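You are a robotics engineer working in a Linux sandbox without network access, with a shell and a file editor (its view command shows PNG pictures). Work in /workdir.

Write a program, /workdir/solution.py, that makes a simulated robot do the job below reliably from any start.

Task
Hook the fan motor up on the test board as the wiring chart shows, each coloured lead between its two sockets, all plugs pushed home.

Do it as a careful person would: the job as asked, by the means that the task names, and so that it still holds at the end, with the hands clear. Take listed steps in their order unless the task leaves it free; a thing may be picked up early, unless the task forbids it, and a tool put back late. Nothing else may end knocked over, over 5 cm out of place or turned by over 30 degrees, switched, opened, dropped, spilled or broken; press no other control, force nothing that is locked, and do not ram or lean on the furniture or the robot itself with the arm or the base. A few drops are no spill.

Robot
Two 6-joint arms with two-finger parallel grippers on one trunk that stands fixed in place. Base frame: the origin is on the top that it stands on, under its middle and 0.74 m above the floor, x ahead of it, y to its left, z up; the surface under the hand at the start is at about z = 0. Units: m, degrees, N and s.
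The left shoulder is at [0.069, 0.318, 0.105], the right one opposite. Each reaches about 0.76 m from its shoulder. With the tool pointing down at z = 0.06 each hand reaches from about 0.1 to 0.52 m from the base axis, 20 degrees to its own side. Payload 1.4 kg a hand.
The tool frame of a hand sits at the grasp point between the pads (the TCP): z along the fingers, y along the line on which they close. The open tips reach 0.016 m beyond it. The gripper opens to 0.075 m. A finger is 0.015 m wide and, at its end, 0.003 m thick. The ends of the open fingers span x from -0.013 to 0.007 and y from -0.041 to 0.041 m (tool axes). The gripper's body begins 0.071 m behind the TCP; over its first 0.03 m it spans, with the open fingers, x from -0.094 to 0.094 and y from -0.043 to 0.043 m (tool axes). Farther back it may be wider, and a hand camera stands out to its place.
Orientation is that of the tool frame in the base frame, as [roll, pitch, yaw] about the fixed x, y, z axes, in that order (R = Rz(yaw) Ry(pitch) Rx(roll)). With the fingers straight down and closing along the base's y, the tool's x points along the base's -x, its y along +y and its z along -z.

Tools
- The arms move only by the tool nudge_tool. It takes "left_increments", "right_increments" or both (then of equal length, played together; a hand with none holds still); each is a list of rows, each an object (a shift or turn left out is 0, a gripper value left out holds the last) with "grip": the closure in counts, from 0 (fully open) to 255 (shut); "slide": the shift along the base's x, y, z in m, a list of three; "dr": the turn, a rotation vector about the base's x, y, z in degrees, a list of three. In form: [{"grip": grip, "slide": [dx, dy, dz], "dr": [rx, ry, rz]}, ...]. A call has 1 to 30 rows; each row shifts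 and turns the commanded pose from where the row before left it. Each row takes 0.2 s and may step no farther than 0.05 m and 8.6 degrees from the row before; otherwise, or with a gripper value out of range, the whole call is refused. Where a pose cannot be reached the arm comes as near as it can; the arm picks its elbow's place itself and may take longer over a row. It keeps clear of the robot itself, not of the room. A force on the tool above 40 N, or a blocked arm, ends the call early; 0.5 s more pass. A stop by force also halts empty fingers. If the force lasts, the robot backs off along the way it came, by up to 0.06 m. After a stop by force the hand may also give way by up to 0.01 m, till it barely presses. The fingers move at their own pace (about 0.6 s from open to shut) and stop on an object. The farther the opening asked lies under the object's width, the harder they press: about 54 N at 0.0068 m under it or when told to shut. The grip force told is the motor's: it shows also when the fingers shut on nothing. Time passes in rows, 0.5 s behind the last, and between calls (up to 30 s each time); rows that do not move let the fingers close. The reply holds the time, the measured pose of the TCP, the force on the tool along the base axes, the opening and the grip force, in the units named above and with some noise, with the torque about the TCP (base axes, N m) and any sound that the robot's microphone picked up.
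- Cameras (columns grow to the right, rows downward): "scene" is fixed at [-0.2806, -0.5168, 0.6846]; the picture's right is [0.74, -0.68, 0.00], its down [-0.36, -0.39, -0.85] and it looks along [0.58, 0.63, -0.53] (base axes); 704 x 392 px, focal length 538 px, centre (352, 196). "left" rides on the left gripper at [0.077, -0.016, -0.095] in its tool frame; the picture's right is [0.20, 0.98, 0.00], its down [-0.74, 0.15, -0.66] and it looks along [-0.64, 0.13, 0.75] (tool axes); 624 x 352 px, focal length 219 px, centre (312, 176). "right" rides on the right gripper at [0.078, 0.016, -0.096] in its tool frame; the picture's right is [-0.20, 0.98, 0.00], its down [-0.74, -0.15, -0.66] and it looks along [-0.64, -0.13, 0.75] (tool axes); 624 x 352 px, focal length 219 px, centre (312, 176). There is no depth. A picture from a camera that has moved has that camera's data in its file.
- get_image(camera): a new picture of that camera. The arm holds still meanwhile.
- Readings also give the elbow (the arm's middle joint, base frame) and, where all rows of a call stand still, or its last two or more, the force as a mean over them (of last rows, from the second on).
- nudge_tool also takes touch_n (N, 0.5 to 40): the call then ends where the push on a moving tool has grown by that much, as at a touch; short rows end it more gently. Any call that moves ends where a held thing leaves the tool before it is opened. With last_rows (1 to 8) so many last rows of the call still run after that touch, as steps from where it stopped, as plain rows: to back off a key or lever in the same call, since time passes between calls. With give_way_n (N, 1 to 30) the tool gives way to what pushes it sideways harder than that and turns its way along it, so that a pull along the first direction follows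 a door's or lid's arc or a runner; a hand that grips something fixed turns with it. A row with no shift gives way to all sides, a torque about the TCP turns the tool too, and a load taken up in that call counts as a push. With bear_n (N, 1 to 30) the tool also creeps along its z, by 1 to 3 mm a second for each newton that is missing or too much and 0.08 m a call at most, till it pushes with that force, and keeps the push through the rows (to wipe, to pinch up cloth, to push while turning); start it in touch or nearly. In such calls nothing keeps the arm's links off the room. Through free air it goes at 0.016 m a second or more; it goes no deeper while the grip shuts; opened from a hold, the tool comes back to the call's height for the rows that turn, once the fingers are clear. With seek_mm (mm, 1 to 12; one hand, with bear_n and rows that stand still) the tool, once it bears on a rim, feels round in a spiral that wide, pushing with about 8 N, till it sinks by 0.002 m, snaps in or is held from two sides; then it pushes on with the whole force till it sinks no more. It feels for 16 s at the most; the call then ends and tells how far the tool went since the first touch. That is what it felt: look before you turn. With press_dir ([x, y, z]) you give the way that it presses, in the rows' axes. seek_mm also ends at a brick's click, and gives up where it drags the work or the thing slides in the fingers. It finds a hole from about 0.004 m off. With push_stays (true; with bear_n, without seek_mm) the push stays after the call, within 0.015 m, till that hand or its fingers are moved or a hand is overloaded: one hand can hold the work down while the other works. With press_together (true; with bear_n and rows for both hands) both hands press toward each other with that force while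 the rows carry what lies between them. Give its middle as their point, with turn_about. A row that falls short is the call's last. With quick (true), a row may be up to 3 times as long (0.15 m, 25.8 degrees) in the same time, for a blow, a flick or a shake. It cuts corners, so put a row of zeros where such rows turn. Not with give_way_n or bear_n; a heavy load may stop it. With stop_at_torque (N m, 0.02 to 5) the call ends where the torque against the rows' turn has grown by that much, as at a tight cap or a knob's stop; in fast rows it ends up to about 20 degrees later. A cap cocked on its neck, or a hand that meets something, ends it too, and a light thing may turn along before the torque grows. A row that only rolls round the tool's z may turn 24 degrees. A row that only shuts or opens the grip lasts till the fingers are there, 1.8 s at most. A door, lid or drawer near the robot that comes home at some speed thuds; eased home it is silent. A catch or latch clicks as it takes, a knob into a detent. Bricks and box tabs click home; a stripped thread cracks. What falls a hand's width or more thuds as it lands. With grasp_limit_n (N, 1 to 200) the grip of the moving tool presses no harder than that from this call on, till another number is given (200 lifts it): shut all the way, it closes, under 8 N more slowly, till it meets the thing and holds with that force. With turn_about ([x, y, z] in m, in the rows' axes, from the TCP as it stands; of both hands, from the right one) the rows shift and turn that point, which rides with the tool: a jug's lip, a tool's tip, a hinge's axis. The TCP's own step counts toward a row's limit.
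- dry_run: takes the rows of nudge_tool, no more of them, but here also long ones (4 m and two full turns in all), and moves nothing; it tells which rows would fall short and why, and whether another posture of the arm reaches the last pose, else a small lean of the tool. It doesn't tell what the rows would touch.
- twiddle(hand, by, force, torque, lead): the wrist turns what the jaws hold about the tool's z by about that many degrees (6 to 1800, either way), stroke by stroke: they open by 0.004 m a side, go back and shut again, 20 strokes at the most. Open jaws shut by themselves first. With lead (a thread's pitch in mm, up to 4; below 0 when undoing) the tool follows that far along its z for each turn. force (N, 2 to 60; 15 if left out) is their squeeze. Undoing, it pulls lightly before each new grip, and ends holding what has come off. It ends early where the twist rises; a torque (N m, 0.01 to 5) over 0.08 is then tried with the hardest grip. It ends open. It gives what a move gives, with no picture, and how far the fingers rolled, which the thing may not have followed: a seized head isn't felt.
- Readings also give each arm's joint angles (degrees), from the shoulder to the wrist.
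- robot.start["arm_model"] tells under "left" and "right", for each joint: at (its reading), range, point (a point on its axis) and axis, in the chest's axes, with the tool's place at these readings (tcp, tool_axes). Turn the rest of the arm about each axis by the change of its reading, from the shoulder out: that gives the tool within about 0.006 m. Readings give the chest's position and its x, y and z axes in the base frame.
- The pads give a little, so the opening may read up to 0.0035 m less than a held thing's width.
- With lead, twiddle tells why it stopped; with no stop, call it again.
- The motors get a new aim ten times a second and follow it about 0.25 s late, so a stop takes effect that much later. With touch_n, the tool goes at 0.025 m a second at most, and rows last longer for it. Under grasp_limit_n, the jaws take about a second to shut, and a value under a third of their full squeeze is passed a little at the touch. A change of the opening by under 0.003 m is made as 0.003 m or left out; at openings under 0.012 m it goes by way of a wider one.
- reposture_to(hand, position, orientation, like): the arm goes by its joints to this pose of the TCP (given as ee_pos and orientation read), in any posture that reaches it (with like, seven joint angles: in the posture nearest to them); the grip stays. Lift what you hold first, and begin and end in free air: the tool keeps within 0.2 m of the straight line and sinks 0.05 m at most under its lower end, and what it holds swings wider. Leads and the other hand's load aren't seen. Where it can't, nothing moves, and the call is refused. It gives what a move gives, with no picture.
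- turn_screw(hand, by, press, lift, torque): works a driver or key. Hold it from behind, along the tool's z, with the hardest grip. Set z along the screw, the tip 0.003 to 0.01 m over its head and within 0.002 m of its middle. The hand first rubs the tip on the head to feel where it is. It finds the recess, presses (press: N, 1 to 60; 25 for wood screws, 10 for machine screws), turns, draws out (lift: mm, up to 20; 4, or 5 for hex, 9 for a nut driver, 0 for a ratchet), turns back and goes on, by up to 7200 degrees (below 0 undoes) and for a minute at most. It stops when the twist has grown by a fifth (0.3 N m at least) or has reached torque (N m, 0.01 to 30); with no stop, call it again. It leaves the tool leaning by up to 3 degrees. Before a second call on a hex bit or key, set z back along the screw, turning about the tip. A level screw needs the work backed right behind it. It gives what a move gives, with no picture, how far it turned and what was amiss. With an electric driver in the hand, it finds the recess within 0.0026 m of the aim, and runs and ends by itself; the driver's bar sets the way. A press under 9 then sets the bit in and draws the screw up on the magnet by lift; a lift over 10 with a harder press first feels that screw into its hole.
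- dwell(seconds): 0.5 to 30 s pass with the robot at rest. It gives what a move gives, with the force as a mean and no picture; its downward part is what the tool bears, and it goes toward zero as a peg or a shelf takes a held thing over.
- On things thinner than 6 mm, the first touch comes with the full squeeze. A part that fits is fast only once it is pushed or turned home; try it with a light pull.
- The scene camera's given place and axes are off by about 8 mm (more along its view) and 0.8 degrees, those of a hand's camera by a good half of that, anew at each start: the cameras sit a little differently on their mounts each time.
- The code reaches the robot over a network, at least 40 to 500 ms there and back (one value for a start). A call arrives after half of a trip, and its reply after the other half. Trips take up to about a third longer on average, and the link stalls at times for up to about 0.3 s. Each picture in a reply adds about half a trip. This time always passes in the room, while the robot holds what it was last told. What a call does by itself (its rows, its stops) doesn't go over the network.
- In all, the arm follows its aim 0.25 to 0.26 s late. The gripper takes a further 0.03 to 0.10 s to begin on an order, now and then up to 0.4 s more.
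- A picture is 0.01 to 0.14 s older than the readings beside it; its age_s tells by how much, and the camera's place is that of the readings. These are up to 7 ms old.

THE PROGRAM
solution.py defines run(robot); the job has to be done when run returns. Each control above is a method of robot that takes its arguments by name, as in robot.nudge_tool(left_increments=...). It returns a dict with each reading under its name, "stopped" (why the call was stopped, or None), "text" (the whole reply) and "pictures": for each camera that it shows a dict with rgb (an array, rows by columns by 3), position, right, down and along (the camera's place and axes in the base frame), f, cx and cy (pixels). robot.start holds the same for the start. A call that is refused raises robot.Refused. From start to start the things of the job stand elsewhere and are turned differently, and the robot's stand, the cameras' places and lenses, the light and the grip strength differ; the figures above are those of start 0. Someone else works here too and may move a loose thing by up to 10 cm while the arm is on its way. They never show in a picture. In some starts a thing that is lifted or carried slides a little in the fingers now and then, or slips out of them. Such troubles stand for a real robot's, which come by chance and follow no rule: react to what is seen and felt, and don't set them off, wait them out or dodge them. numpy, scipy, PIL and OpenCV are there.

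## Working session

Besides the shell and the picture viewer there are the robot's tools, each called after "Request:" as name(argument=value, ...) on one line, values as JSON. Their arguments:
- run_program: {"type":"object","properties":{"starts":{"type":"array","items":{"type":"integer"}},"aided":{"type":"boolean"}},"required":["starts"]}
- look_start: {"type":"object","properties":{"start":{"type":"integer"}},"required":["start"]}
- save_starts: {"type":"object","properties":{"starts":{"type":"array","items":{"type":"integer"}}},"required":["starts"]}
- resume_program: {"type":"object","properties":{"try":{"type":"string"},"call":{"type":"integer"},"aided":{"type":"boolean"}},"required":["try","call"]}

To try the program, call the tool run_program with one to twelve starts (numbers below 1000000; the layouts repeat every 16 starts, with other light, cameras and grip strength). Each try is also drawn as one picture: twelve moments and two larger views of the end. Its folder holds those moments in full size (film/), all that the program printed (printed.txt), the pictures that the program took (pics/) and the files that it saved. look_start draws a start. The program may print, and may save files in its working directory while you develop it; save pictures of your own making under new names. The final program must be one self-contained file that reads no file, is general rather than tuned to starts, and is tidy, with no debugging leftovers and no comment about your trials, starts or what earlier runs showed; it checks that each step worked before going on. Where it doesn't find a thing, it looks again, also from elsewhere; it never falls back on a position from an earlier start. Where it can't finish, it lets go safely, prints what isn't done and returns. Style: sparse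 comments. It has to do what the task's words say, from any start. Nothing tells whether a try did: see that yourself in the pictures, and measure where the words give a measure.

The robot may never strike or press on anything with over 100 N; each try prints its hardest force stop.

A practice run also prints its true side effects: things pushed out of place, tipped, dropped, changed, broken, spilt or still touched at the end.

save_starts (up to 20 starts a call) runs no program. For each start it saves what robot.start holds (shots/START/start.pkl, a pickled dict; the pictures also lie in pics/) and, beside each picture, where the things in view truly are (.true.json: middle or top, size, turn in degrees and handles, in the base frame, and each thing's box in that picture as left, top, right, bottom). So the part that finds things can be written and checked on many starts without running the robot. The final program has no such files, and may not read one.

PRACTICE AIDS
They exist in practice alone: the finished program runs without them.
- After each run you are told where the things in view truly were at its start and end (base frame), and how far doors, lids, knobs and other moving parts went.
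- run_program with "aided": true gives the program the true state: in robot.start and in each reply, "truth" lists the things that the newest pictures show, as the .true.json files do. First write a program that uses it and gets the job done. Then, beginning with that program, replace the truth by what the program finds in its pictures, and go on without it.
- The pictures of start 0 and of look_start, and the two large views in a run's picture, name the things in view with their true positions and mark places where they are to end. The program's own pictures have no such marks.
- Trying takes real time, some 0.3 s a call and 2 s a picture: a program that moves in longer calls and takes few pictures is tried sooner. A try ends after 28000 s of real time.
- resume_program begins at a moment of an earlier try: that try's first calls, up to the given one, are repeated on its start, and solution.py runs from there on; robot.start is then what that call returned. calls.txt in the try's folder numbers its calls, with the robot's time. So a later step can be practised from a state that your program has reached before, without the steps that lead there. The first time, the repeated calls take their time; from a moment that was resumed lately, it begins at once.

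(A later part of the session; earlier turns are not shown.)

View /workdir/tmp/a.png

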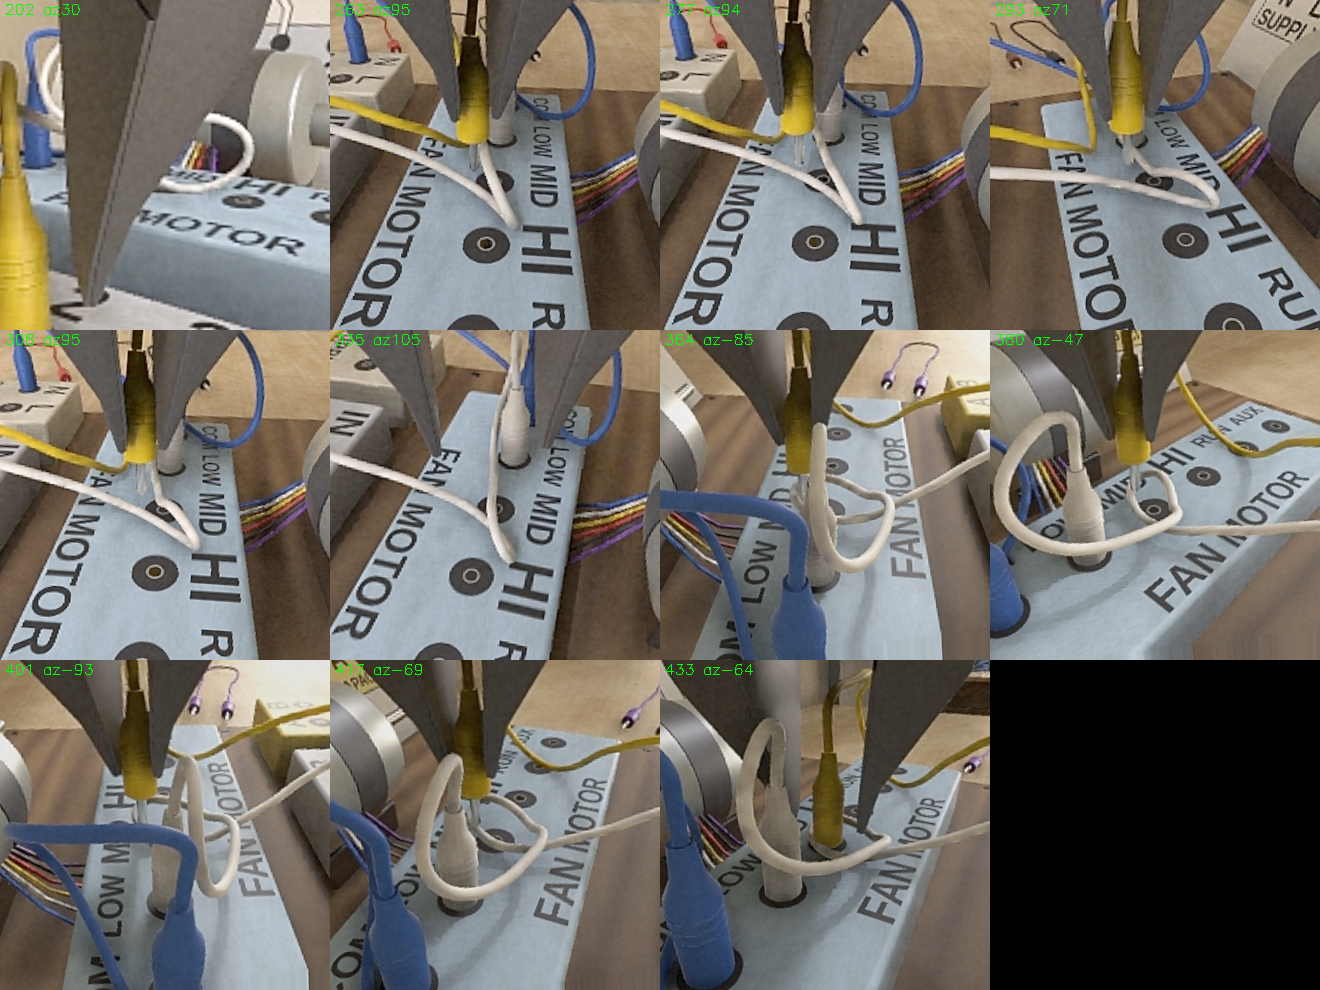

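```bash
cd /workdir; wc -l src/*.py; cat mk.sh; cat src/job.py
```

```text
   207 src/arm.py
    45 src/base0.py
   304 src/cell.py
   121 src/devtools.py
    53 src/expbase.py
    81 src/find.py
   349 src/job.py
   111 src/kin.py
   469 src/moves.py
   237 src/plugs.py
   147 src/see.py
  2124 total
cd /workdir; cat src/kin.py src/see.py src/arm.py src/cell.py src/plugs.py src/find.py src/moves.py src/job.py src/devtools.py $1 > solution.py; python3 -m py_compile solution.py


DETOUR = 4.0  # the cost of laying a plug down and taking it anew
HOPELESS = 9.0
PATIENCE = 4500  # seconds, after which nothing new is begun
TURN_RISK = (-69, -63, -45, 0, 57, 63, 75, 81, 87), (9, 2.8, 1.7, 0, 0, 0.7, 1.5, 3, 9)  # by the plug's angle in the hand


class Job:
    def __init__(self, robot):
        self.cell, self.finder, self.sense = Cell(robot), None, 1
        self.hints, self.felt = {colour: [] for colour in WIRING}, set()
        self.detour, self.flops = DETOUR, []  # flops: hands and ways round that failed with the plug in work

    def prepare(self):
        cell = self.cell
        cell.locate_board()
        for arm in cell.arms:
            persist(cell.calibrate, arm)
        self.finder, self.sense = Finder(cell), 1 if cell.board[1] > -0.03 else -1

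    def order(self):
        """The leads along the board toward the nearer arm; one that stays in its row makes a big loop and comes last."""
        def rank(colour):
            a, b = (SOCKETS[name] for name in WIRING[colour])
            return a[0] == b[0], self.sense * a[1]

        return sorted(WIRING, key=rank)

    def vacant(self, colour):
        names = [name for name in WIRING[colour] if name not in self.cell.seated]
        return sorted(names, key=lambda name: (SOCKETS[name][0], self.sense * SOCKETS[name][1]))

    def anchor(self, colour):
        """Where the lead leaves its seated plug, if it has one."""
        return next((self.cell.socket(name) + 0.04 * UP for name in WIRING[colour] if name in self.cell.seated), None)

    def crowding(self, spots):
        """A cost for laying a plug near the loose leads."""
        others = [other for kind in self.finder.known for other in self.finder.trusted(kind)]
        return sum(np.exp(-(norm(spots[:, None] - other.at(np.c_[[0.01, 0.04, 0.08, 0.12, 0.16]])).min(1) / 0.045) ** 2)
                   for other in others)

    def onward(self, arm, outlet, names):
        """The best socket for a plug in this hand, and what it costs to bring the plug home there."""
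        cell, options = self.cell, []
        for k, name in enumerate(names):
            cost = np.array([heading_costs(cell, arm, in_hand(LEAN + outlet * rest), name) for rest in (0.08, 0.25)])
            if len(names) == 1:
                cost += 0.3 * (pinch_costs(cell, name, outlet, cell.socket(MATES[name])) + slack_costs(cell, name, outlet))
            options.append((cost.min(1).mean() + 1.5 * k + 0.5 * self.flops.count((arm, outlet)) ** 2, name))
        return min(options)

    def rest(self, arm, names, start):
        """For both ways round in this hand, the cost of turning a plug upright and bringing it home, and its socket."""
        cost, name = zip(*(self.onward(arm, outlet, names) for outlet in (-1, 1)))
        anchor = self.cell.socket(MATES[names[0]]) if len(names) == 1 else None
        return [c + best_wall(self.cell, arm, in_hand(a), start, anchor)[0] for c, a in zip(cost, (-0.9, 1.1))], name

    def plan(self, plug, names, arms):
        """The best way to take a plug: cost, arm, joints, angle, opening, and its socket (None: move it only)."""
        cell, options = self.cell, []
        others = [other for kind in self.finder.known for other in self.finder.trusted(kind)
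                  if not other.near(plug) and other.near(plug, 0.06)]
        for arm in arms:
            cost, q, angle, opening = grips(cell, arm, plug, others)
            if not np.isfinite(cost).any():
                continue
            rest, name = self.rest(arm, names, plug.tip)
            onward = np.where(angle < 0, *rest) + np.interp(np.degrees(angle), *TURN_RISK)
            cost = cost + np.minimum(onward, self.detour + 0.3 * abs(abs(angle) - 1.1))
            k = cell.shaken(cost + 0.1 * np.nan_to_num(abs(q - arm.q).max(1))).argmin()
            options.append((cost[k], arm, q[k], angle[k], opening[k], name[int(angle[k] > 0)] if onward[k] < self.detour else None))
        return min(options, key=lambda option: option[0], default=(np.inf,))

    def fetch(self, colour):
        """Finds a loose plug of this colour and takes it; returns the arm and the socket to go to."""
        cell, finder, names = self.cell, self.finder, self.vacant(colour)
        plugs = (finder.trusted(colour) or finder.search(colour, self.hints[colour], self.anchor(colour)))[:len(names)]
        finder.known[colour] = []
        if not plugs:
            raise Stranded(f"no loose {colour} plug in sight")
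        self.hints[colour] = [plug.at(HOLD) for plug in plugs]
        plug, way = min(((plug, self.plan(plug, names, cell.arms)) for plug in plugs), key=lambda option: option[1][0])
        for k in range(4):
            if way[0] == np.inf or len(names) == 1 and way[0] > self.detour + 3:
                finder.duds.append(plug)
                raise Stranded(f"no way to take the {colour} plug")
            arm, aim = way[1:3]
            hover = inspection(cell, arm, aim)
            cell.travel(arm, hover, OPEN, None if k == 0 or abs(hover - arm.q).max() > 0.6 else 0, [hover])
            if k == 3:
                break
            finder.look(arm)
            fresh, finder.known[colour] = finder.trusted(colour, min(0.42, finder.trust(plug) - 0.1)), []
            if not fresh:
                raise Setback(f"the {colour} plug is not where it was")
            plug = min(fresh, key=lambda new: norm(new.at(HOLD) - plug.at(HOLD)))
            plugs = [plug, *(other for other in fresh + plugs if not other.near(plug, 0.02))][:len(names)]
            self.hints[colour], finder.known[colour] = [other.at(HOLD) for other in plugs], plugs
            way = self.plan(plug, names, [arm] if k else cell.arms)
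            finder.known[colour] = []
            if way[0] < self.detour + 3 and way[1] is arm and abs(way[2] - aim).max() < 0.35:
                break
        try:
            take(cell, *way[1:5])
        except Setback:
            finder.duds.append(plug)
            raise
        arm.tether = self.anchor(colour)
        self.hints[colour] = self.hints[colour][1:]
        return arm, way[5] if arm.opening > 0.0112 else None

    def prospects(self, names, scatter, twist):
        """Spots on the table and ways to point, with the cost of bringing a plug from about there to a socket."""
        cell, turn = self.cell, np.radians(np.arange(0, 360, 20))
        spot, axis = np.broadcast_arrays(cell.place(plane_grid(-0.3, 0.26, -0.5, 0.51, RADIUS, 0.025))[:, :, None], level(turn))
        anchor = cell.socket(MATES[names[0]]) if len(names) == 1 else None
        free = (np.minimum(cell.off_plate(spot - 0.025 * axis), cell.off_plate(spot + HOLD * axis)) > 0.015) & (spot[..., 0] > 0.02)
        if anchor is not None:
            free &= norm(spot - anchor) < 0.35
        least = np.full(free.sum(), HOPELESS)
        for arm in cell.arms:
            held, tether, arm.held, arm.tether = arm.held, arm.tether, None, None
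            rest = self.rest(arm, names, cell.socket(names[0]))[0]
            for degrees in (57, 69, 81, -51, -75):
                onward = min(rest[degrees > 0] + np.interp(degrees, *TURN_RISK), DETOUR + 1.5)
                k = np.flatnonzero(least > onward + 0.2)
                R = tool_axes(bearing(-degrees * axis[free][k]), math.radians(degrees - math.copysign(90, degrees)))
                p = spot[free][k] - R @ GRIP
                cost = strain(cell, arm, arm.joints(p, R), 0.035) + scrape(cell, p + 0.002 * UP, R, 0.035)
                cost[arm.chain.slack(arm.joints(p + HOVER * UP, R)) < 0.04] = np.inf
                least[k] = np.minimum(least[k], cost + onward)
            arm.held, arm.tether = held, tether
        cost = np.full(free.shape, HOPELESS)
        cost[free] = least
        cost = gaussian_filter(cost, (scatter / 0.025, scatter / 0.025, twist / turn[1]), mode=("nearest", "nearest", "wrap"))
        return spot[free], axis[free], cost[free] + 1.5 * self.crowding(spot[free])

    def put_down(self, colour, arm):
        """Lays the held plug on a free part of the table from where it can be taken to its socket."""
        cell, held, angle = self.cell, arm.held, angle_of(arm.held)
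        side = arm.outlet if abs(angle) < 0.6 else math.copysign(1, angle)
        lean = np.clip(angle - side * math.pi / 2, -0.55, 0.65)
        rise = max(HOLD * math.cos(angle - lean), 0.003)
        spot, axis, cost = self.prospects(self.vacant(colour), 0.012 + rise, 0.4)
        R = tool_axes(bearing(-side * axis), lean)
        p = spot + rise * UP - R @ held.at(HOLD)
        q = arm.joints(p, R)
        trail = unit((spot - (arm.pose()[0] if arm.tether is None else arm.tether)) * [1, 1, 0])
        cost += strain(cell, arm, q, RELEASE) + scrape(cell, p, R, RELEASE)
        cost += (1 + 40 * arm.snags) * norm((spot - arm.pose()[0] - 0.08 * arm.snags * unit(arm.force))[:, :2])
        cost = cell.shaken(cost + 0.5 * (1 - (trail * axis).sum(1)) ** 2)
        if cost.min() < np.inf:
            carry(cell, arm, q[cost.argmin()])
        self.hints[colour].append(arm.where(held.at(HOLD)))
        let_go(cell, arm)

    def lay_out(self, colour, arm, name):
        """Lifts the whole lead, and lays its loose end on open table within reach of the socket."""
        cell, socket, held = self.cell, self.cell.socket(name), arm.held
        spot, axis, cost = self.prospects([MATES[name]], 0.02, 0.5)
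        bend = spot - 0.07 * axis
        span = norm((bend[:, None] - socket - OUTLET * arm.outlet * level(HEADINGS))[..., :2])
        costs = heading_costs(cell, arm, held, name) + pinch_costs(cell, name, arm.outlet, bend)
        costs += (np.maximum(span - 0.125, 0) / 0.035) ** 2
        cost = cell.shaken(cost + costs.min(1) + 0.5 * (1 - (unit(spot - socket) * axis).sum(1)) ** 2)
        cost[abs(norm(spot + 0.03 * axis - arm.chain.base) - 0.37) > 0.15] = np.inf
        R = tool_axes(HEADINGS[costs.argmin(1)], angle_of(held))
        final = arm.joints(socket + 0.028 * UP - R @ held.tip, R)
        start, best = np.mean([arm.pose()[0], *self.hints[colour][:1]], 0), (np.inf,)
        for _ in range(20):
            k = cost.argmin()
            if cost[k] + 0.5 >= best[0]:
                break
            effort, legs = hoist_legs(cell, arm, start, spot[k], axis[k], final[k])
            best = min(best, (cost[k] + 0.5 * effort, spot[k], legs), key=lambda option: option[0])
            cost[norm(spot - spot[k]) + 0.03 * norm(axis - axis[k]) < 0.04] = np.inf
        if best[0] < np.inf:
            self.hints[colour] = [best[1]]
            hoist(cell, arm, best[2])

    def bring_along(self, colour, arm, wall):
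        """A loose lead that would be dragged across the wiring on the way to a wall is lifted over it."""
        cell, ends = self.cell, [arm.pose()[0], *self.hints[colour][:1]]
        if arm.tether is None and cell.seated and cell.local(ends[-1])[1] * wall[1] < -0.01:
            side = math.copysign(1, wall[1])
            spot, axis = cell.place([0.03, 0.3 * side, RADIUS]), level(cell.board[2] + side * math.pi / 2)
            effort, legs = hoist_legs(cell, arm, np.mean(ends, 0), spot, axis, pivot_path(cell, arm, arm.held, wall)[0])
            if effort < np.inf:
                self.hints[colour] = [spot]
                hoist(cell, arm, legs)

    def mate(self, colour, name):
        """Where the lead of the plug for this socket runs to."""
        if MATES[name] in self.cell.seated:
            return self.cell.socket(MATES[name])
        return self.hints[colour][0] if self.hints[colour] else np.zeros(3)

    def plug_in(self, colour, arm, name):
        """Takes a held, upright plug to its socket and pushes it home."""
        arm.tether, self.felt = self.anchor(colour), set()
        if arm.tether is None:
            with attempt():
                self.lay_out(colour, arm, name)
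        Socket(self.cell, arm, name, arm.held, self.mate(colour, name)).insert()

    def connect(self, colour):
        """Brings one loose plug of this lead into a socket."""
        cell = self.cell
        arm, name = self.fetch(colour)
        if name is not None:
            cost, wall = best_wall(cell, arm, arm.held, arm.pose()[0], arm.tether)
            if cost < np.inf:
                self.bring_along(colour, arm, wall)
                self.flops.append((arm, arm.outlet))
                pivot(cell, arm, wall)
                self.plug_in(colour, arm, name)
                return self.flops.clear()
        self.detour += 1.5
        self.put_down(colour, arm)

    def attend(self, name, held):
        """Chooses the hand that is best placed for a socket."""
        cell = self.cell
        arm = min(cell.arms, key=lambda arm: cell.shaken(heading_costs(cell, arm, held, name).min()))
        return Socket(cell, arm, name, held, self.mate(COLOURS[name], name))

    def take_seated(self, name):
        """Takes hold of the plug that stands in a socket; if the fingers find none, the socket counts as empty."""
        cell, state = self.cell, self.cell.seated[name]
        cell.mark(name, None)
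        try:
            socket = self.attend(name, in_hand(LEAN))
            socket.grasp()
            state = "suspect"
            return socket
        except Misgrip as misgrip:
            state = state if misgrip.width > 0.008 else None
            raise
        finally:
            cell.mark(name, state)

    def reseat(self, socket):
        """Pulls a plug and puts it in again; a loose mate that was hard to find or take is brought into the open."""
        colour = COLOURS[socket.name]
        socket.pull()
        self.hints[colour] = []
        self.plug_in(colour, socket.arm, self.onward(socket.arm, 1, self.vacant(colour))[1])

    def mend(self, name):
        """Pushes a doubtful plug home; if that does not do, it goes in anew."""
        suspect, socket = self.cell.seated[name] == "suspect", self.take_seated(name)
        with attempt():
            socket.shove(12, 0.1)
        if socket.leave(suspect and not socket.arm.snapped):
            self.felt.add(name)
        else:
            self.reseat(socket)

    def recover(self, colour):
        """Empties and frees both hands."""
        for arm in self.cell.arms:
            if arm.snags > (arm.held is not None):
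                self.cell.untangle(arm)
            elif arm.held is not None and is_plug(arm.opening):
                self.put_down(colour, arm)
            elif arm.held is not None:
                self.hints[colour].append(arm.where(arm.held.at(HOLD)))
                let_go(self.cell, arm)

    def undone(self, names=SOCKETS):
        return [name for name in names if self.cell.seated.get(name) != "home"]

    def late(self):
        return max(arm.time for arm in self.cell.arms) > PATIENCE

    def wire(self, colour):
        """Works at one lead until both its plugs are home, or the tries run out."""
        cell, misses = self.cell, 0
        cell.doubt, self.detour, self.flops, self.finder.duds = 0.0, DETOUR, [], []
        self.finder.known.setdefault(colour, [])
        for _ in range(20):
            vacant = self.vacant(colour)
            doubtful = [name for name in self.undone(WIRING[colour]) if name not in vacant]
            if self.late() or not vacant + doubtful:
                break
            try:
                self.recover(colour)
                while cell.blocked:
                    self.attend(cell.blocked.pop(), in_hand(LEAN, length=HOME + 0.006)).unblock()
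                if misses >= 3 and len(vacant) == 1:
                    misses = 0
                    self.reseat(self.take_seated(MATES[vacant[0]]))
                elif doubtful and not (vacant and misses == 2):
                    self.mend(doubtful[misses % len(doubtful)])
                else:
                    self.connect(colour)
                    misses = misses if self.vacant(colour) == vacant else 0
            except TROUBLES as setback:
                print(setback)
                misses += 3 if isinstance(setback, Stranded) else 1
                cell.doubt = min(cell.doubt + 0.15, 0.6)
        with attempt():
            persist(self.recover, colour)
        for arm in cell.arms:
            if arm.held is not None:
                with attempt():
                    let_go(cell, arm)
        if not self.vacant(colour):
            del self.finder.known[colour]

    def review(self):
        """Marks the plugs that show above their seats, and those that do not show and have not been felt."""
        for name, (lift, weight) in survey(self.cell).items():
            if weight > 0.3 and (lift > 0.00125 or name not in self.cell.seated):
                self.cell.mark(name, "suspect")
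            elif weight < 0.5 and name not in self.felt and self.cell.seated.get(name) == "home":
                self.cell.mark(name, "unchecked")

    def work(self):
        for _ in range(8):
            for colour in self.order():
                self.wire(colour)
            with attempt():
                self.review()
                self.withdraw()
                if self.late() or not self.undone():
                    return

    def withdraw(self):
        for arm in self.cell.arms:
            if arm.snags:
                self.cell.untangle(arm)
            self.cell.park(arm)


def run(robot):
    job = Job(robot)
    with attempt():
        job.prepare()
        job.work()
    if job.cell.board is not None:
        with attempt():
            persist(job.withdraw)
    for name in job.undone():
        print(f"not done: the {COLOURS[name]} plug", "may not be home in" if name in job.cell.seated else "is not in", f"socket {name}")
    if not job.undone():
        print("all seven leads are plugged in")
```

```bash
cd /workdir; cat src/moves.py
```

```text
GRIP = np.array([-0.002, 0.0, 0.0107])  # where a plug's axis is to pass between the pads
LEAN = 0.27  # of the hand, with the plug upright in it
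HOME = 0.0177
HOVER = 0.05
RELEASE = 0.026
OUTLET = 0.048  # a held plug's lead hangs down this far from the fingertips
HANG = 0.47  # from this height a whole lead hangs clear of the wiring
HEADINGS = np.radians(np.arange(-180, 180, 7.5))
# Sides of the blocks against which a plug can be turned upright: x, y and the way they face.
WALLS = np.array([[x, s * y, s * facing] for s in (-1, 1) for x, y, facing in (
    (0.032, 0.156, 0), (0.032, 0.138, 0), (-0.04, 0.136, math.pi), (-0.04, 0.036, math.pi),
    (-0.022, 0.174, math.pi / 2), (0.014, 0.174, math.pi / 2))])


def in_hand(angle, point=GRIP, length=HOLD):
    axis = vector(np.sin(angle), 0, np.cos(angle))
    return Plug(point + length * axis, axis)


def angle_of(held):
    return math.atan2(held.axis[0], held.axis[2])


def is_plug(opening):
    return 0.0105 < opening < 0.0138


def strain(cell, arm, q, opening, skip=3):
    """Cost of working in these postures: near joint limits, at full stretch, or close to things."""
    slack = arm.chain.slack(q)
    cost, ok = np.full(slack.shape, np.inf), slack > 0.04
    if ok.any():
        gap = cell.clearance(arm, q[ok], opening, skip, 0.0, parked=True)
        cost[ok] = np.where(gap > 0.0, np.exp(-slack[ok] / 0.1) + 2 * np.exp(-q[ok][:, 2] / 0.25) + np.exp(-gap / 0.003), np.inf)
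    return cost + sum(3.0 * (abs(q - posture).max(-1) < 0.25) for posture in arm.barred)


def scrape(cell, p, R, opening):
    """Cost of low poses in which the hand may rest on an edge of the board, or get under a lead that is plugged in."""
    edges = hand_edges(opening)
    points = p[:, None] + edges @ R.swapaxes(1, 2)
    gap = (cell.apart(points, BOXES[:6]) - np.minimum(0.06 * norm(edges - GRIP), 0.005)).min(1)
    hooks = p[:, None] + np.array([[-0.094, 0, -0.09], [0.082, 0, -0.1]]) @ R.swapaxes(1, 2)
    return (np.where(gap > 0, np.exp(-abs(gap) / 0.003), np.inf)
            + sum(0.3 * np.exp(-(norm(hooks - cell.socket(name) - 0.02 * UP).min(1) / 0.07) ** 2) for name in cell.seated))


def grips(cell, arm, plug, others):
    """Ways to take a plug: cost, joint vectors, the plug's angle in the hand, and the opening."""
    angle, roll = (np.radians(a).reshape(-1, 1) for a in np.meshgrid(np.arange(-99, 100, 6), np.arange(0, 360, 10)))
    across = unit(np.cross(plug.axis, [1e-3, 0, 1]))
    y = np.cos(roll) * across + np.sin(roll) * np.cross(plug.axis, across)
    normal = np.cross(y, plug.axis)
    R = np.stack([np.sin(angle) * plug.axis + np.cos(angle) * normal, y, np.cos(angle) * plug.axis - np.sin(angle) * normal], -1)
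    keep = (R[:, 2, 2] < -0.7) & (abs(y[:, 2]) < 0.36)
    R, angle, tilt = R[keep], angle[keep, 0], abs(y[keep, 2])
    p = plug.at(HOLD) - R @ GRIP
    q, options = arm.joints(p, R), []
    base = 7 * tilt + np.where(cell.fits(arm, arm.joints(p + HOVER * UP, R), OPEN), 0, np.inf)
    for opening, extra in ((0.035, 0), (0.027, 0.3), (0.021, 0.8)):
        tips = p[:, None] + hand_spheres(opening)[:2, :3] @ R.swapaxes(1, 2)
        blocked = np.maximum(0.0045 - cell.room(tips + 0.006 * UP), 0).sum(1)
        for other in others:
            apart = norm(tips[:, :, None] - other.at(np.c_[[0.02, 0.027, 0.034, 0.041, 0.048]])).min((1, 2))
            blocked += 0.3 * np.maximum(0.012 - apart, 0)
        cost = base + extra + blocked / 0.001 + strain(cell, arm, q, opening)
        ok = cost < np.inf
        cost[ok] += scrape(cell, p[ok] + 0.002 * UP, R[ok], opening)
        options.append((cost, q, angle, np.full(len(q), opening)))
    return [np.concatenate(part) for part in zip(*options)]


def pivot_path(cell, arm, held, wall):
    """Joint vectors that carry a held plug's pin against a wall until the plug stands upright."""
    angle, point = angle_of(held), held.at(HOLD)
    side = 1 if angle > LEAN else -1
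    first = np.clip(angle - 0.8, LEAN, 0.66) if side > 0 else np.clip(angle + 0.55, -0.2, LEAN)
    slant, t = abs(angle - first), np.linspace(0, 1, 11)
    gap = np.interp(t, [0, 1], [max(HOLD * math.sin(slant), RADIUS) + 0.014, RADIUS - 0.003 * abs(angle - LEAN)])
    height = np.interp(t, [0.2, 1], [min(0.052, 0.029 + HOLD * math.cos(slant)), 0.0545])
    facing = wall[2] + cell.board[2]
    R = tool_axes(facing + (side < 0) * math.pi, np.interp(t, [0.2, 0.9], [first, LEAN - 0.08 * side]))
    return arm.joints(cell.place([*wall[:2], 0]) + gap[:, None] * level(facing) + height[:, None] * UP - R @ point, R)


def best_wall(cell, arm, held, start, anchor):
    """The cost of the best wall for a plug that comes from `start`, and that wall."""
    q = np.array([pivot_path(cell, arm, held, wall)[[0, 5, -1]] for wall in WALLS])
    spots = cell.place(WALLS * [1, 1, 0])
    busy = sum(0.15 * np.exp(-(norm((spots - cell.socket(name))[:, :2]) / 0.07) ** 2) for name in cell.seated)
    way = norm((spots - (start if anchor is None else anchor))[:, :2])
    slack = 0 if anchor is None else 0.8 * np.exp(-(way / 0.09) ** 2)
    cost = cell.shaken(strain(cell, arm, q, 0.012).max(1) + busy + way + slack)
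    return cost.min(), WALLS[cost.argmin()]


def heading_costs(cell, arm, held, name):
    """For each heading, the cost of pushing a held plug into this socket."""
    R = tool_axes(HEADINGS, angle_of(held))
    q = arm.joints(cell.socket(name) + np.array([-HOME, 0.028])[:, None, None] * UP - R @ held.tip, R)
    cost = strain(cell, arm, q, RELEASE).max(0) + 0.05 * np.nan_to_num(q[0, :, 5] ** 2)
    return np.where(cell.fits(arm, arm.press(q[0], held.tip, -20 * UP)), cost, np.inf)


def pinch_costs(cell, name, outlet, mate):
    """For each heading, the risk that the lead, on its way to `mate`, gets under its own plug."""
    return 2 * np.maximum(0.3 - outlet * level(bearing(mate - cell.socket(name))) @ level(HEADINGS).T, 0)


def slack_costs(cell, name, outlet):
    """For each heading, the risk that the finished lead comes to lie on a free socket."""
    heap = cell.socket(name) + 0.06 * outlet * level(HEADINGS)
    return sum(0.7 * np.exp(-(norm(heap - cell.socket(other)) / 0.06) ** 2)
               for other in SOCKETS if other not in (*cell.seated, name, MATES[name]))


def inspection(cell, arm, q):
    """A posture above a grip from which the camera looks down on the plug."""
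    p, R = arm.pose(q)
    lean, turn = -math.asin(R[2, 0]), np.radians([0, 10, 20, 30, 40])
    above = arm.joints(p + HOVER * UP, R @ rot(turn[:, None] * [0, 1, 0]))
    cost = strain(cell, arm, above, OPEN).clip(0, 9) + 3 * np.maximum(lean - turn, 0) + turn
    return above[np.argmin(np.where(cell.fits(arm, above, OPEN), cost, np.inf))]


def take(cell, arm, q, angle, opening):
    """From above a plug, goes down and shuts the fingers on it."""
    p, R = arm.pose(q)
    heights = np.array([0.04, 0.028, 0.016, 0.008, 0.002, -0.002])
    path = list(arm.joints(p + heights[:, None] * UP, R))
    arm.run(arm.line(p + heights[0] * UP, R) + arm.run_up(path[:3]), opening, grasp_limit_n=200)
    if norm(arm.pose()[0] - arm.pose(path[2])[0]) > 0.004:
        arm.run(arm.run_up(path[:3]))
    arm.run([*path[3:], arm.press(path[-1], GRIP, -1.5 * UP)], free=False)
    try:
        shut(arm, opening)
    except Misgrip as misgrip:
        if misgrip.width > 0.021:
            wedge(arm, path[1:])
        raise
    arm.held, arm.outlet = in_hand(angle), 1 if angle > 0 else -1


def shut(arm, opening):
    persist(arm.run, [], 0, 4)
    width = arm.opening
    if not is_plug(width):
        arm.run([], max(opening, width + 0.008), hold=2)
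        raise Misgrip(width)


def wedge(arm, path):
    """Parts two plugs that lie side by side: the shut fingers go down between them and open."""
    arm.run(path[::-1], free=False)
    arm.run([], 0, hold=4)
    arm.run([*arm.run_up(path), arm.press(path[-1], GRIP, -3 * UP)], free=False)
    arm.run([], 0.04, hold=3)


def pivot(cell, arm, wall):
    """Turns the plug upright in a light grip."""
    path, outward = pivot_path(cell, arm, arm.held, wall), level(wall[2] + cell.board[2])
    turned, point = angle_of(arm.held) - LEAN, arm.held.at(HOLD)
    carry(cell, arm, path[0])
    arm.run([], 0, hold=4, grasp_limit_n=3)
    force = np.interp(np.arange(len(path)), [1, 4, 10], [0, 1.0, 2.2])
    path = arm.press(path, point, -force[:, None, None] * outward)
    arm.run([*path[1:], path[-1]], free=False)
    arm.run([], 0, hold=3, grasp_limit_n=200)
    arm.held = in_hand(LEAN, point - [0.005 * turned, 0, 0])
    flat = arm.pose()
    if not is_plug(arm.opening):
        raise Setback("the plug slipped off the pads")
    R = tool_axes(bearing(-flat[1][:, 0]), LEAN)
    spot = cell.place([*wall[:2], DECK - 0.009]) - R @ arm.held.tip
    path = arm.joints(spot + np.array([0.012, 0.012, 0.008, 0.004, 0, -0.004, -0.006])[:, None] * outward, R)
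    arm.run([*path, *2 * [arm.press(path[-1], arm.held.tip, -outward)]], free=False)
    touched = (arm.pose()[0] - arm.pose(arm.want)[0]) @ outward > 0.004
    held = gauge(cell, arm, wall, flat)
    arm.run([arm.q, path[0]], free=False)
    if not touched or abs(angle_of(held) - LEAN) > 0.33:
        raise Setback("the plug did not come upright in the fingers")
    arm.held = held


def gauge(cell, arm, wall, flat):
    """Where the plug sits in the hand, from two poses in which it touched the wall: with its barrel, and with its pin."""
    outward, foot = level(wall[2] + cell.board[2]), cell.place([*wall[:2], 0])
    shift, angle = (a.ravel() for a in np.meshgrid(np.arange(-0.016, 0.016, 0.0002), np.arange(-0.7, 0.7, 0.015)))
    plugs = in_hand(LEAN + angle[:, None], (arm.held.at(HOLD) + shift[:, None] * [1, 0, 0])[:, None])
    s = np.arange(0.002, 0.034, 0.001)
    cost = (shift / 0.006) ** 2 + (angle / 0.2) ** 2
    for p, R in (flat, arm.pose()):
        points = p + plugs.at(s[:, None]) @ R.T
        gap = (points - foot) @ outward - np.where(s < PIN, 0.002, RADIUS) + np.maximum(points[..., 2] - DECK + 0.001, 0) * 2
        cost += (gap.min(1) / 0.0004) ** 2
    return Plug(plugs.tip[cost.argmin(), 0], plugs.axis[cost.argmin(), 0])


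def airway(cell, arm, points, first, last):
    """The cost of the best postures in which a held plug's lead hangs free from these points in turn, and the postures."""
    turns = tool_axes(*cell.rng.uniform([-math.pi, -1.3, -1.3], [math.pi, 1.3, 1.3], (12000, 3)).T)
    turns = turns[(turns[:, 2, 2] < -0.25) & (arm.outlet * turns[:, 2, 0] > -0.45)]
    drape = 2 * (np.maximum(turns[:, 2, 2] + 0.55, 0) ** 2 + np.minimum(arm.outlet * turns[:, 2, 0] + 0.1, 0) ** 2)
    total, paths = np.zeros(1), first[None, None]
    for point in points:
        R = rot(bearing(point - arm.chain.base) * UP) @ turns
        q = arm.joints(point + arm.outlet * OUTLET * R[..., 0] * [1, 1, 0], R)
        ok = np.flatnonzero((arm.chain.slack(q) > 0.07) & (q[:, 2] > 0.35))
        steps = total[:, None] + 0.3 * norm(paths[:, -1, None] - q[ok]) ** 2 + drape[ok]
        keep = np.argsort(steps.min(0) + 0.3 * norm(q[ok] - last))[:250]
        q, steps = q[ok[keep]], steps[:, keep]
        clear = cell.clearance(arm, q, arm.opening, parked=True) > 0.02
        if not clear.any():
            return np.inf, []
        total, paths = steps.min(0)[clear], np.concatenate([paths[steps.argmin(0)], q[:, None]], 1)[clear]
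    total = total + 0.3 * norm(paths[:, -1] - last)
    return total.min(), list(paths[total.argmin(), 1:])


def gently(path):
    """The same way more slowly, and smoothed over one swing of a hanging lead."""
    count = max(len(path), min(2 * len(path), 21))
    t = np.arange(-4, count + 6) / count * (len(path) - 1)
    return np.transpose([np.convolve(np.interp(t, range(len(path)), q), np.ones(6) / 6, "valid") for q in np.transpose(path)])


def hoist_legs(cell, arm, start, spot, axis, then):
    """The cost of lifting a whole lead off `start` and laying its far plug on a spot, and the postures up, across and down."""
    here, ends = arm.pose()[0] * [1, 1, 0], (np.array([start, spot + 0.03 * axis]) - arm.chain.base) * [1, 1, 0]
    t = np.linspace(0, 1, 2 + int(norm(ends[1] - ends[0]) / 0.07))
    radius = np.interp(t, [0, 1], [np.clip(norm(ends[0]), 0.26, 0.5), norm(ends[1])])
    way = arm.chain.base + radius[:, None] * level(np.interp(t, [0, 1], bearing(ends)))
    points = [here + 0.25 * UP, (here + way[0]) / 2 + 0.36 * UP,
              *(way + np.interp(cell.off_plate(way) * (t > 0), [0.07, 0.13], [HANG, 0.38])[:, None] * UP),
              *(way[-1] - back * axis + height * UP for back, height in ((0, 0.345), (0.05, 0.29), (0.1, 0.23)))]
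    cost, q = airway(cell, arm, points, arm.want, then)
    return cost, (q[:3], q[2:-3], q[-4:])


def hoist(cell, arm, legs):
    cell.travel(arm, legs[0][0], height=0.2)
    for leg in legs:
        arm.run(gently([leg[0], *cell.tour(arm, leg, arm.opening, 0.015)]))


def carry(cell, arm, q, height=None, then=()):
    """Takes a held plug to q. A lead whose other end is plugged in goes high over that end, clear of the other plugs."""
    via = []
    if arm.tether is not None and norm(arm.pose(q)[0] - arm.pose()[0]) > 0.05:
        via = airway(cell, arm, [arm.tether + 0.22 * UP], *2 * [(arm.want + q) / 2])[1]
    cell.travel(arm, q, height=height, then=then, via=via)


class Socket:
    """An arm's work at one socket, with an upright plug whose lead runs to `mate`."""

    def __init__(self, cell, arm, name, held, mate):
        self.cell, self.arm, self.name, self.held, self.mate = cell, arm, name, held, mate
        self.tried = []

    def face(self):
        """Chooses the hand's heading, unlike those that were tried before."""
        cost = heading_costs(self.cell, self.arm, self.held, self.name)
        cost += pinch_costs(self.cell, self.name, self.arm.outlet, self.mate)
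        cost += slack_costs(self.cell, self.name, self.arm.outlet) * (MATES[self.name] in self.cell.seated)
        cost += sum(0.6 * np.exp(-(wrap(HEADINGS - heading) / 0.35) ** 2) for heading in self.tried)
        if cost.min() == np.inf:
            raise Setback(f"socket {self.name} is out of reach")
        self.tried.append(HEADINGS[self.cell.shaken(cost).argmin()])
        self.R = tool_axes(self.tried[-1], angle_of(self.held))
        self.place, self.shift = self.cell.socket(self.name), np.zeros(3)

    def joints(self, offset, turn=(0, 0, 0)):
        R = rot(turn) @ self.R
        q = self.arm.joints(self.place + self.shift + offset - R @ self.held.tip, R)
        if self.arm.chain.slack(q).min() < -0.05:
            raise Setback(f"socket {self.name} is at the edge of the arm's reach")
        return q

    def push(self, offset, force, turn=(0, 0, 0)):
        return self.arm.press(self.joints(offset, turn), self.held.tip, -force * UP)

    def tip(self):
        return self.arm.where(self.held.tip) - self.place

    def sight(self):
        """Corrects the socket's place by the sockets round it that the hand's camera sees."""
        view, sockets = self.arm.look(), self.cell.place(SOCKET_XYZ)
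        index, uv = match_sockets(view, sockets, 0.002, 0.008)
        weight = np.exp(-norm(sockets[index] - self.place) / 0.03)
        self.place = self.place + weight @ (view.on_plane(uv, DECK) - sockets[index]) / (weight.sum() + 0.03)

    def land(self, spot):
        stroke = list(self.joints(spot + np.array([0.012, 0.006, 0.001])[:, None] * UP))
        self.arm.run(self.arm.run_up(stroke) + [self.push(spot - 0.002 * UP, 1.5), self.push(spot - 0.003 * UP, 2.5)], free=False)
        if self.tip()[2] > -0.003:
            self.shift -= np.clip(self.tip() - spot, -0.004, 0.004) * [0.7, 0.7, 0]

    def wiggle(self, spot):
        circle = 0.006 * level(np.arange(7) * math.pi / 3)
        self.arm.run([self.push(spot + step - 0.003 * UP, 2) for step in (*circle, 0)], free=False, lead=False)

    def approach(self):
        """Comes in with the lead trailing, finds the socket in a picture and the plug's length by touching the block."""
        self.face()
        beside, out = 0.009 * self.R[:, 1] * [1, 1, 0], self.arm.outlet * level(self.tried[-1])
        way = [(0, 0.016), (0, 0.035), (0, 0.06)] + [(0, 0.085), (0.035, 0.085), (0.07, 0.085)] * (self.arm.tether is not None)
        points = self.place + beside + np.array(way) @ [out, UP]
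        path = self.cell.way_out(self.arm, points - self.R @ self.held.tip, self.R)[::-1]
        if not path:
            raise Setback(f"socket {self.name} is out of reach")
        carry(self.cell, self.arm, path[0], max(self.arm.pose(path[0])[0][2], 0.15), path[1:])
        self.sight()
        for _ in range(2):
            self.land(beside)
            excess = self.tip()[2]
            self.held.tip = self.held.at(-excess)
            if abs(excess) < 0.005:
                break
        if not 0.028 < self.held.tip[2] < 0.054:
            raise Setback("the plug has shifted in the fingers")

    def enter(self):
        """Sets the pin down wherever the hole is most likely, and wiggles it, until it sinks."""
        grid = plane_grid(-0.012, 0.0121, -0.008, 0.0081, 0, 0.0005)
        odds = (1 + np.square(grid / [0.004, 0.0022, 1]).sum(-1)) ** -2.5
        spots = grid @ rot(bearing(self.R[:, 0]) * UP).T
        for _ in range(12):
            spot = spots.reshape(-1, 3)[blur(odds, 2.5).argmax()]
            self.land(spot)
            if self.tip()[2] > -0.003:
                self.wiggle(spot)
            if self.tip()[2] < -0.003:
                return True
            odds *= 1 - 0.92 * np.exp(-(norm(spots - self.tip() * [1, 1, 0]) / 0.002) ** 4)
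        return False

    def shove(self, force, rock):
        """Pushes or pulls along the socket, rocking the plug about its tip so that it cannot jam."""
        aim = max(self.tip()[2] - math.copysign(0.006, force), -HOME) * UP
        turns = [rock * r * level(k * math.pi / 3) for k, r in enumerate([0.5, 0.8, 1, 1, 1, 1, 0.8, 0.6, 0.3]) if rock]
        self.arm.run([self.push(aim, force, turn) for turn in [(0, 0, 0), *turns, (0, 0, 0)]], free=False, lead=False)

    def seat(self, limit):
        """Pushes harder and harder until the plug is heard to snap in, and then once more."""
        for force, rock, repeats in ((7, 0, 1), (12, 0, 1), (12, 0.11, 3), (17, 0.12, limit > 12)):
            gain = math.inf
            for _ in range(repeats):
                if gain > 0.0025 and not self.arm.snapped:
                    height = self.tip()[2]
                    self.shove(force, rock)
                    gain = height - self.tip()[2]
        if self.arm.snapped:
            self.shove(12, 0.05)

    def clear(self, width):
        """Pushes leads away from the socket, with the pin sliding round it on the block."""
        turn = self.cell.rng.choice([-1, 1]) * np.arange(14) * math.pi / 5 + self.cell.rng.choice([0, math.pi])
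        spots = np.interp(np.arange(14), [0, 2], [0.25, 1])[:, None] * level(turn) * [0.025, width, 0]
        self.land(spots[0])
        self.arm.run([self.push(spot - 0.002 * UP, 1.5) for spot in spots[1:]], free=False)
        self.arm.run([self.joints(spots[-1] + 0.02 * UP), self.joints(0.02 * UP)], free=False)

    def leave(self, suspect=False):
        """Opens and looks at the plug: leaves it if it is home, and otherwise grips it again."""
        release(self.arm)
        lift, weight = Elevation(Scene(self.cell, self.arm, self.arm.look()), self.name).lift()
        proud = lift > (0.001 if suspect else 0.0015) if weight > 0.3 else suspect
        if proud and self.cell.faults[self.name] < 6:
            shut(self.arm, RELEASE)
            return False
        self.cell.faults[self.name] = min(self.cell.faults[self.name], 1)
        self.cell.mark(self.name, "home")
        let_go(self.cell, self.arm)
        return True

    def insert(self):
        """Pushes the plug home and leaves it. A lead under its collar holds it up; then it comes out for another go."""
        for k, limit in enumerate((12, 12, 12, 17)):
            if not is_plug(self.arm.opening):
                raise Setback("the plug slipped out of the fingers")
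            self.approach()
            if self.cell.faults[self.name]:
                self.clear(0.012 + 0.0015 * k)
            if not self.enter():
                break
            self.cell.mark(self.name, "suspect")
            self.held.tip = self.held.tip - self.tip() * [1, 1, 0] @ self.R
            self.arm.snapped = False
            with attempt():
                self.seat(limit)
            if self.arm.snapped and self.leave():
                return
            self.cell.faults[self.name] += 1
            self.pull()
        self.cell.blocked.add(self.name)
        raise Setback(f"the {COLOURS[self.name]} plug did not get into socket {self.name}")

    def pull(self):
        with attempt():
            for force in (2, 6, 10, 14, 19, 24, 28):
                if self.tip()[2] < -0.001:
                    self.shove(-force, 0.05 * (force > 9))
        if self.tip()[2] < -0.001 or not is_plug(self.arm.opening):
            let_go(self.cell, self.arm)
            raise Setback(f"the plug did not come out of socket {self.name}")
        self.cell.mark(self.name, None)
        self.arm.run([self.joints(0.025 * UP)])

    def straddle(self, opening):
        """Brings the open, empty fingers down on either side of the socket."""
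        def stroke():
            return list(self.joints(np.c_[[-0.05, -0.035, -0.02, -0.01, 0]] * self.R[:, 2] - HOME * UP))

        self.arm.outlet = 1
        self.face()
        self.cell.travel(self.arm, stroke()[0], opening)
        self.sight()
        self.arm.run(self.arm.run_up(stroke()), free=False, grasp_limit_n=200)

    def unblock(self):
        """Lightly picks up a lead that lies on the empty socket, and lays it over toward the finished wiring."""
        cell, arm = self.cell, self.arm
        middle = cell.place([0.06, np.mean([SOCKETS[name][1] for name in (self.name, *cell.seated)]), DECK])
        aside = level(bearing(middle - cell.socket(self.name)) + cell.rng.uniform(-0.6, 0.6))
        way = np.array([(0, 0.015), (0, 0.03), (0, 0.045), (0.005, 0.06), (0.015, 0.075), (0.03, 0.08), (0.045, 0.08),
                        (0.06, 0.08), (0.075, 0.075), (0.085, 0.065)]) @ [aside, UP]
        for _ in range(3):
            self.straddle(0.032)
            self.tried += [self.tried[-1] + turn for turn in (-0.4, 0.4, math.pi)]
            arm.run([self.push(-(HOME + 0.003) * UP, 2)], free=False)
            low = arm.pose()[0]
            with attempt():
                arm.run([], 0, hold=3, grasp_limit_n=5)
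                arm.run(arm.line(low + 0.004 * UP, self.R, 0.0005, arm.q), hold=3, free=False)
            with attempt():
                if arm.opening > 0.0015:
                    arm.run(cell.way_out(arm, low + way, self.R))
            moved = arm.opening > 0.0015
            let_go(cell, arm)
            if moved:
                return

    def grasp(self):
        """Takes hold of the plug that stands in the socket."""
        self.straddle(RELEASE)
        shut(self.arm, RELEASE)
        p, R = self.arm.pose()
        self.held.tip = (self.place - HOME * UP - p) @ R * [1, 0, 1]
        self.arm.held, self.arm.snapped = self.held, False


def release(arm):
    """Takes the load off and opens a little."""
    if arm.opening < RELEASE - 0.004:
        with attempt():
            arm.run([arm.q], free=False, lead=False)
        arm.run([], RELEASE, hold=2)


def let_go(cell, arm):
    """Opens and draws back along the fingers."""
    p, R = arm.pose()
    release(arm)
    arm.held, arm.tether, arm.snags, arm.wary = None, None, 0, True
    arm.run(cell.way_out(arm, p - np.array([0.015, 0.03, 0.05])[:, None] * R[:, 2], R))
```

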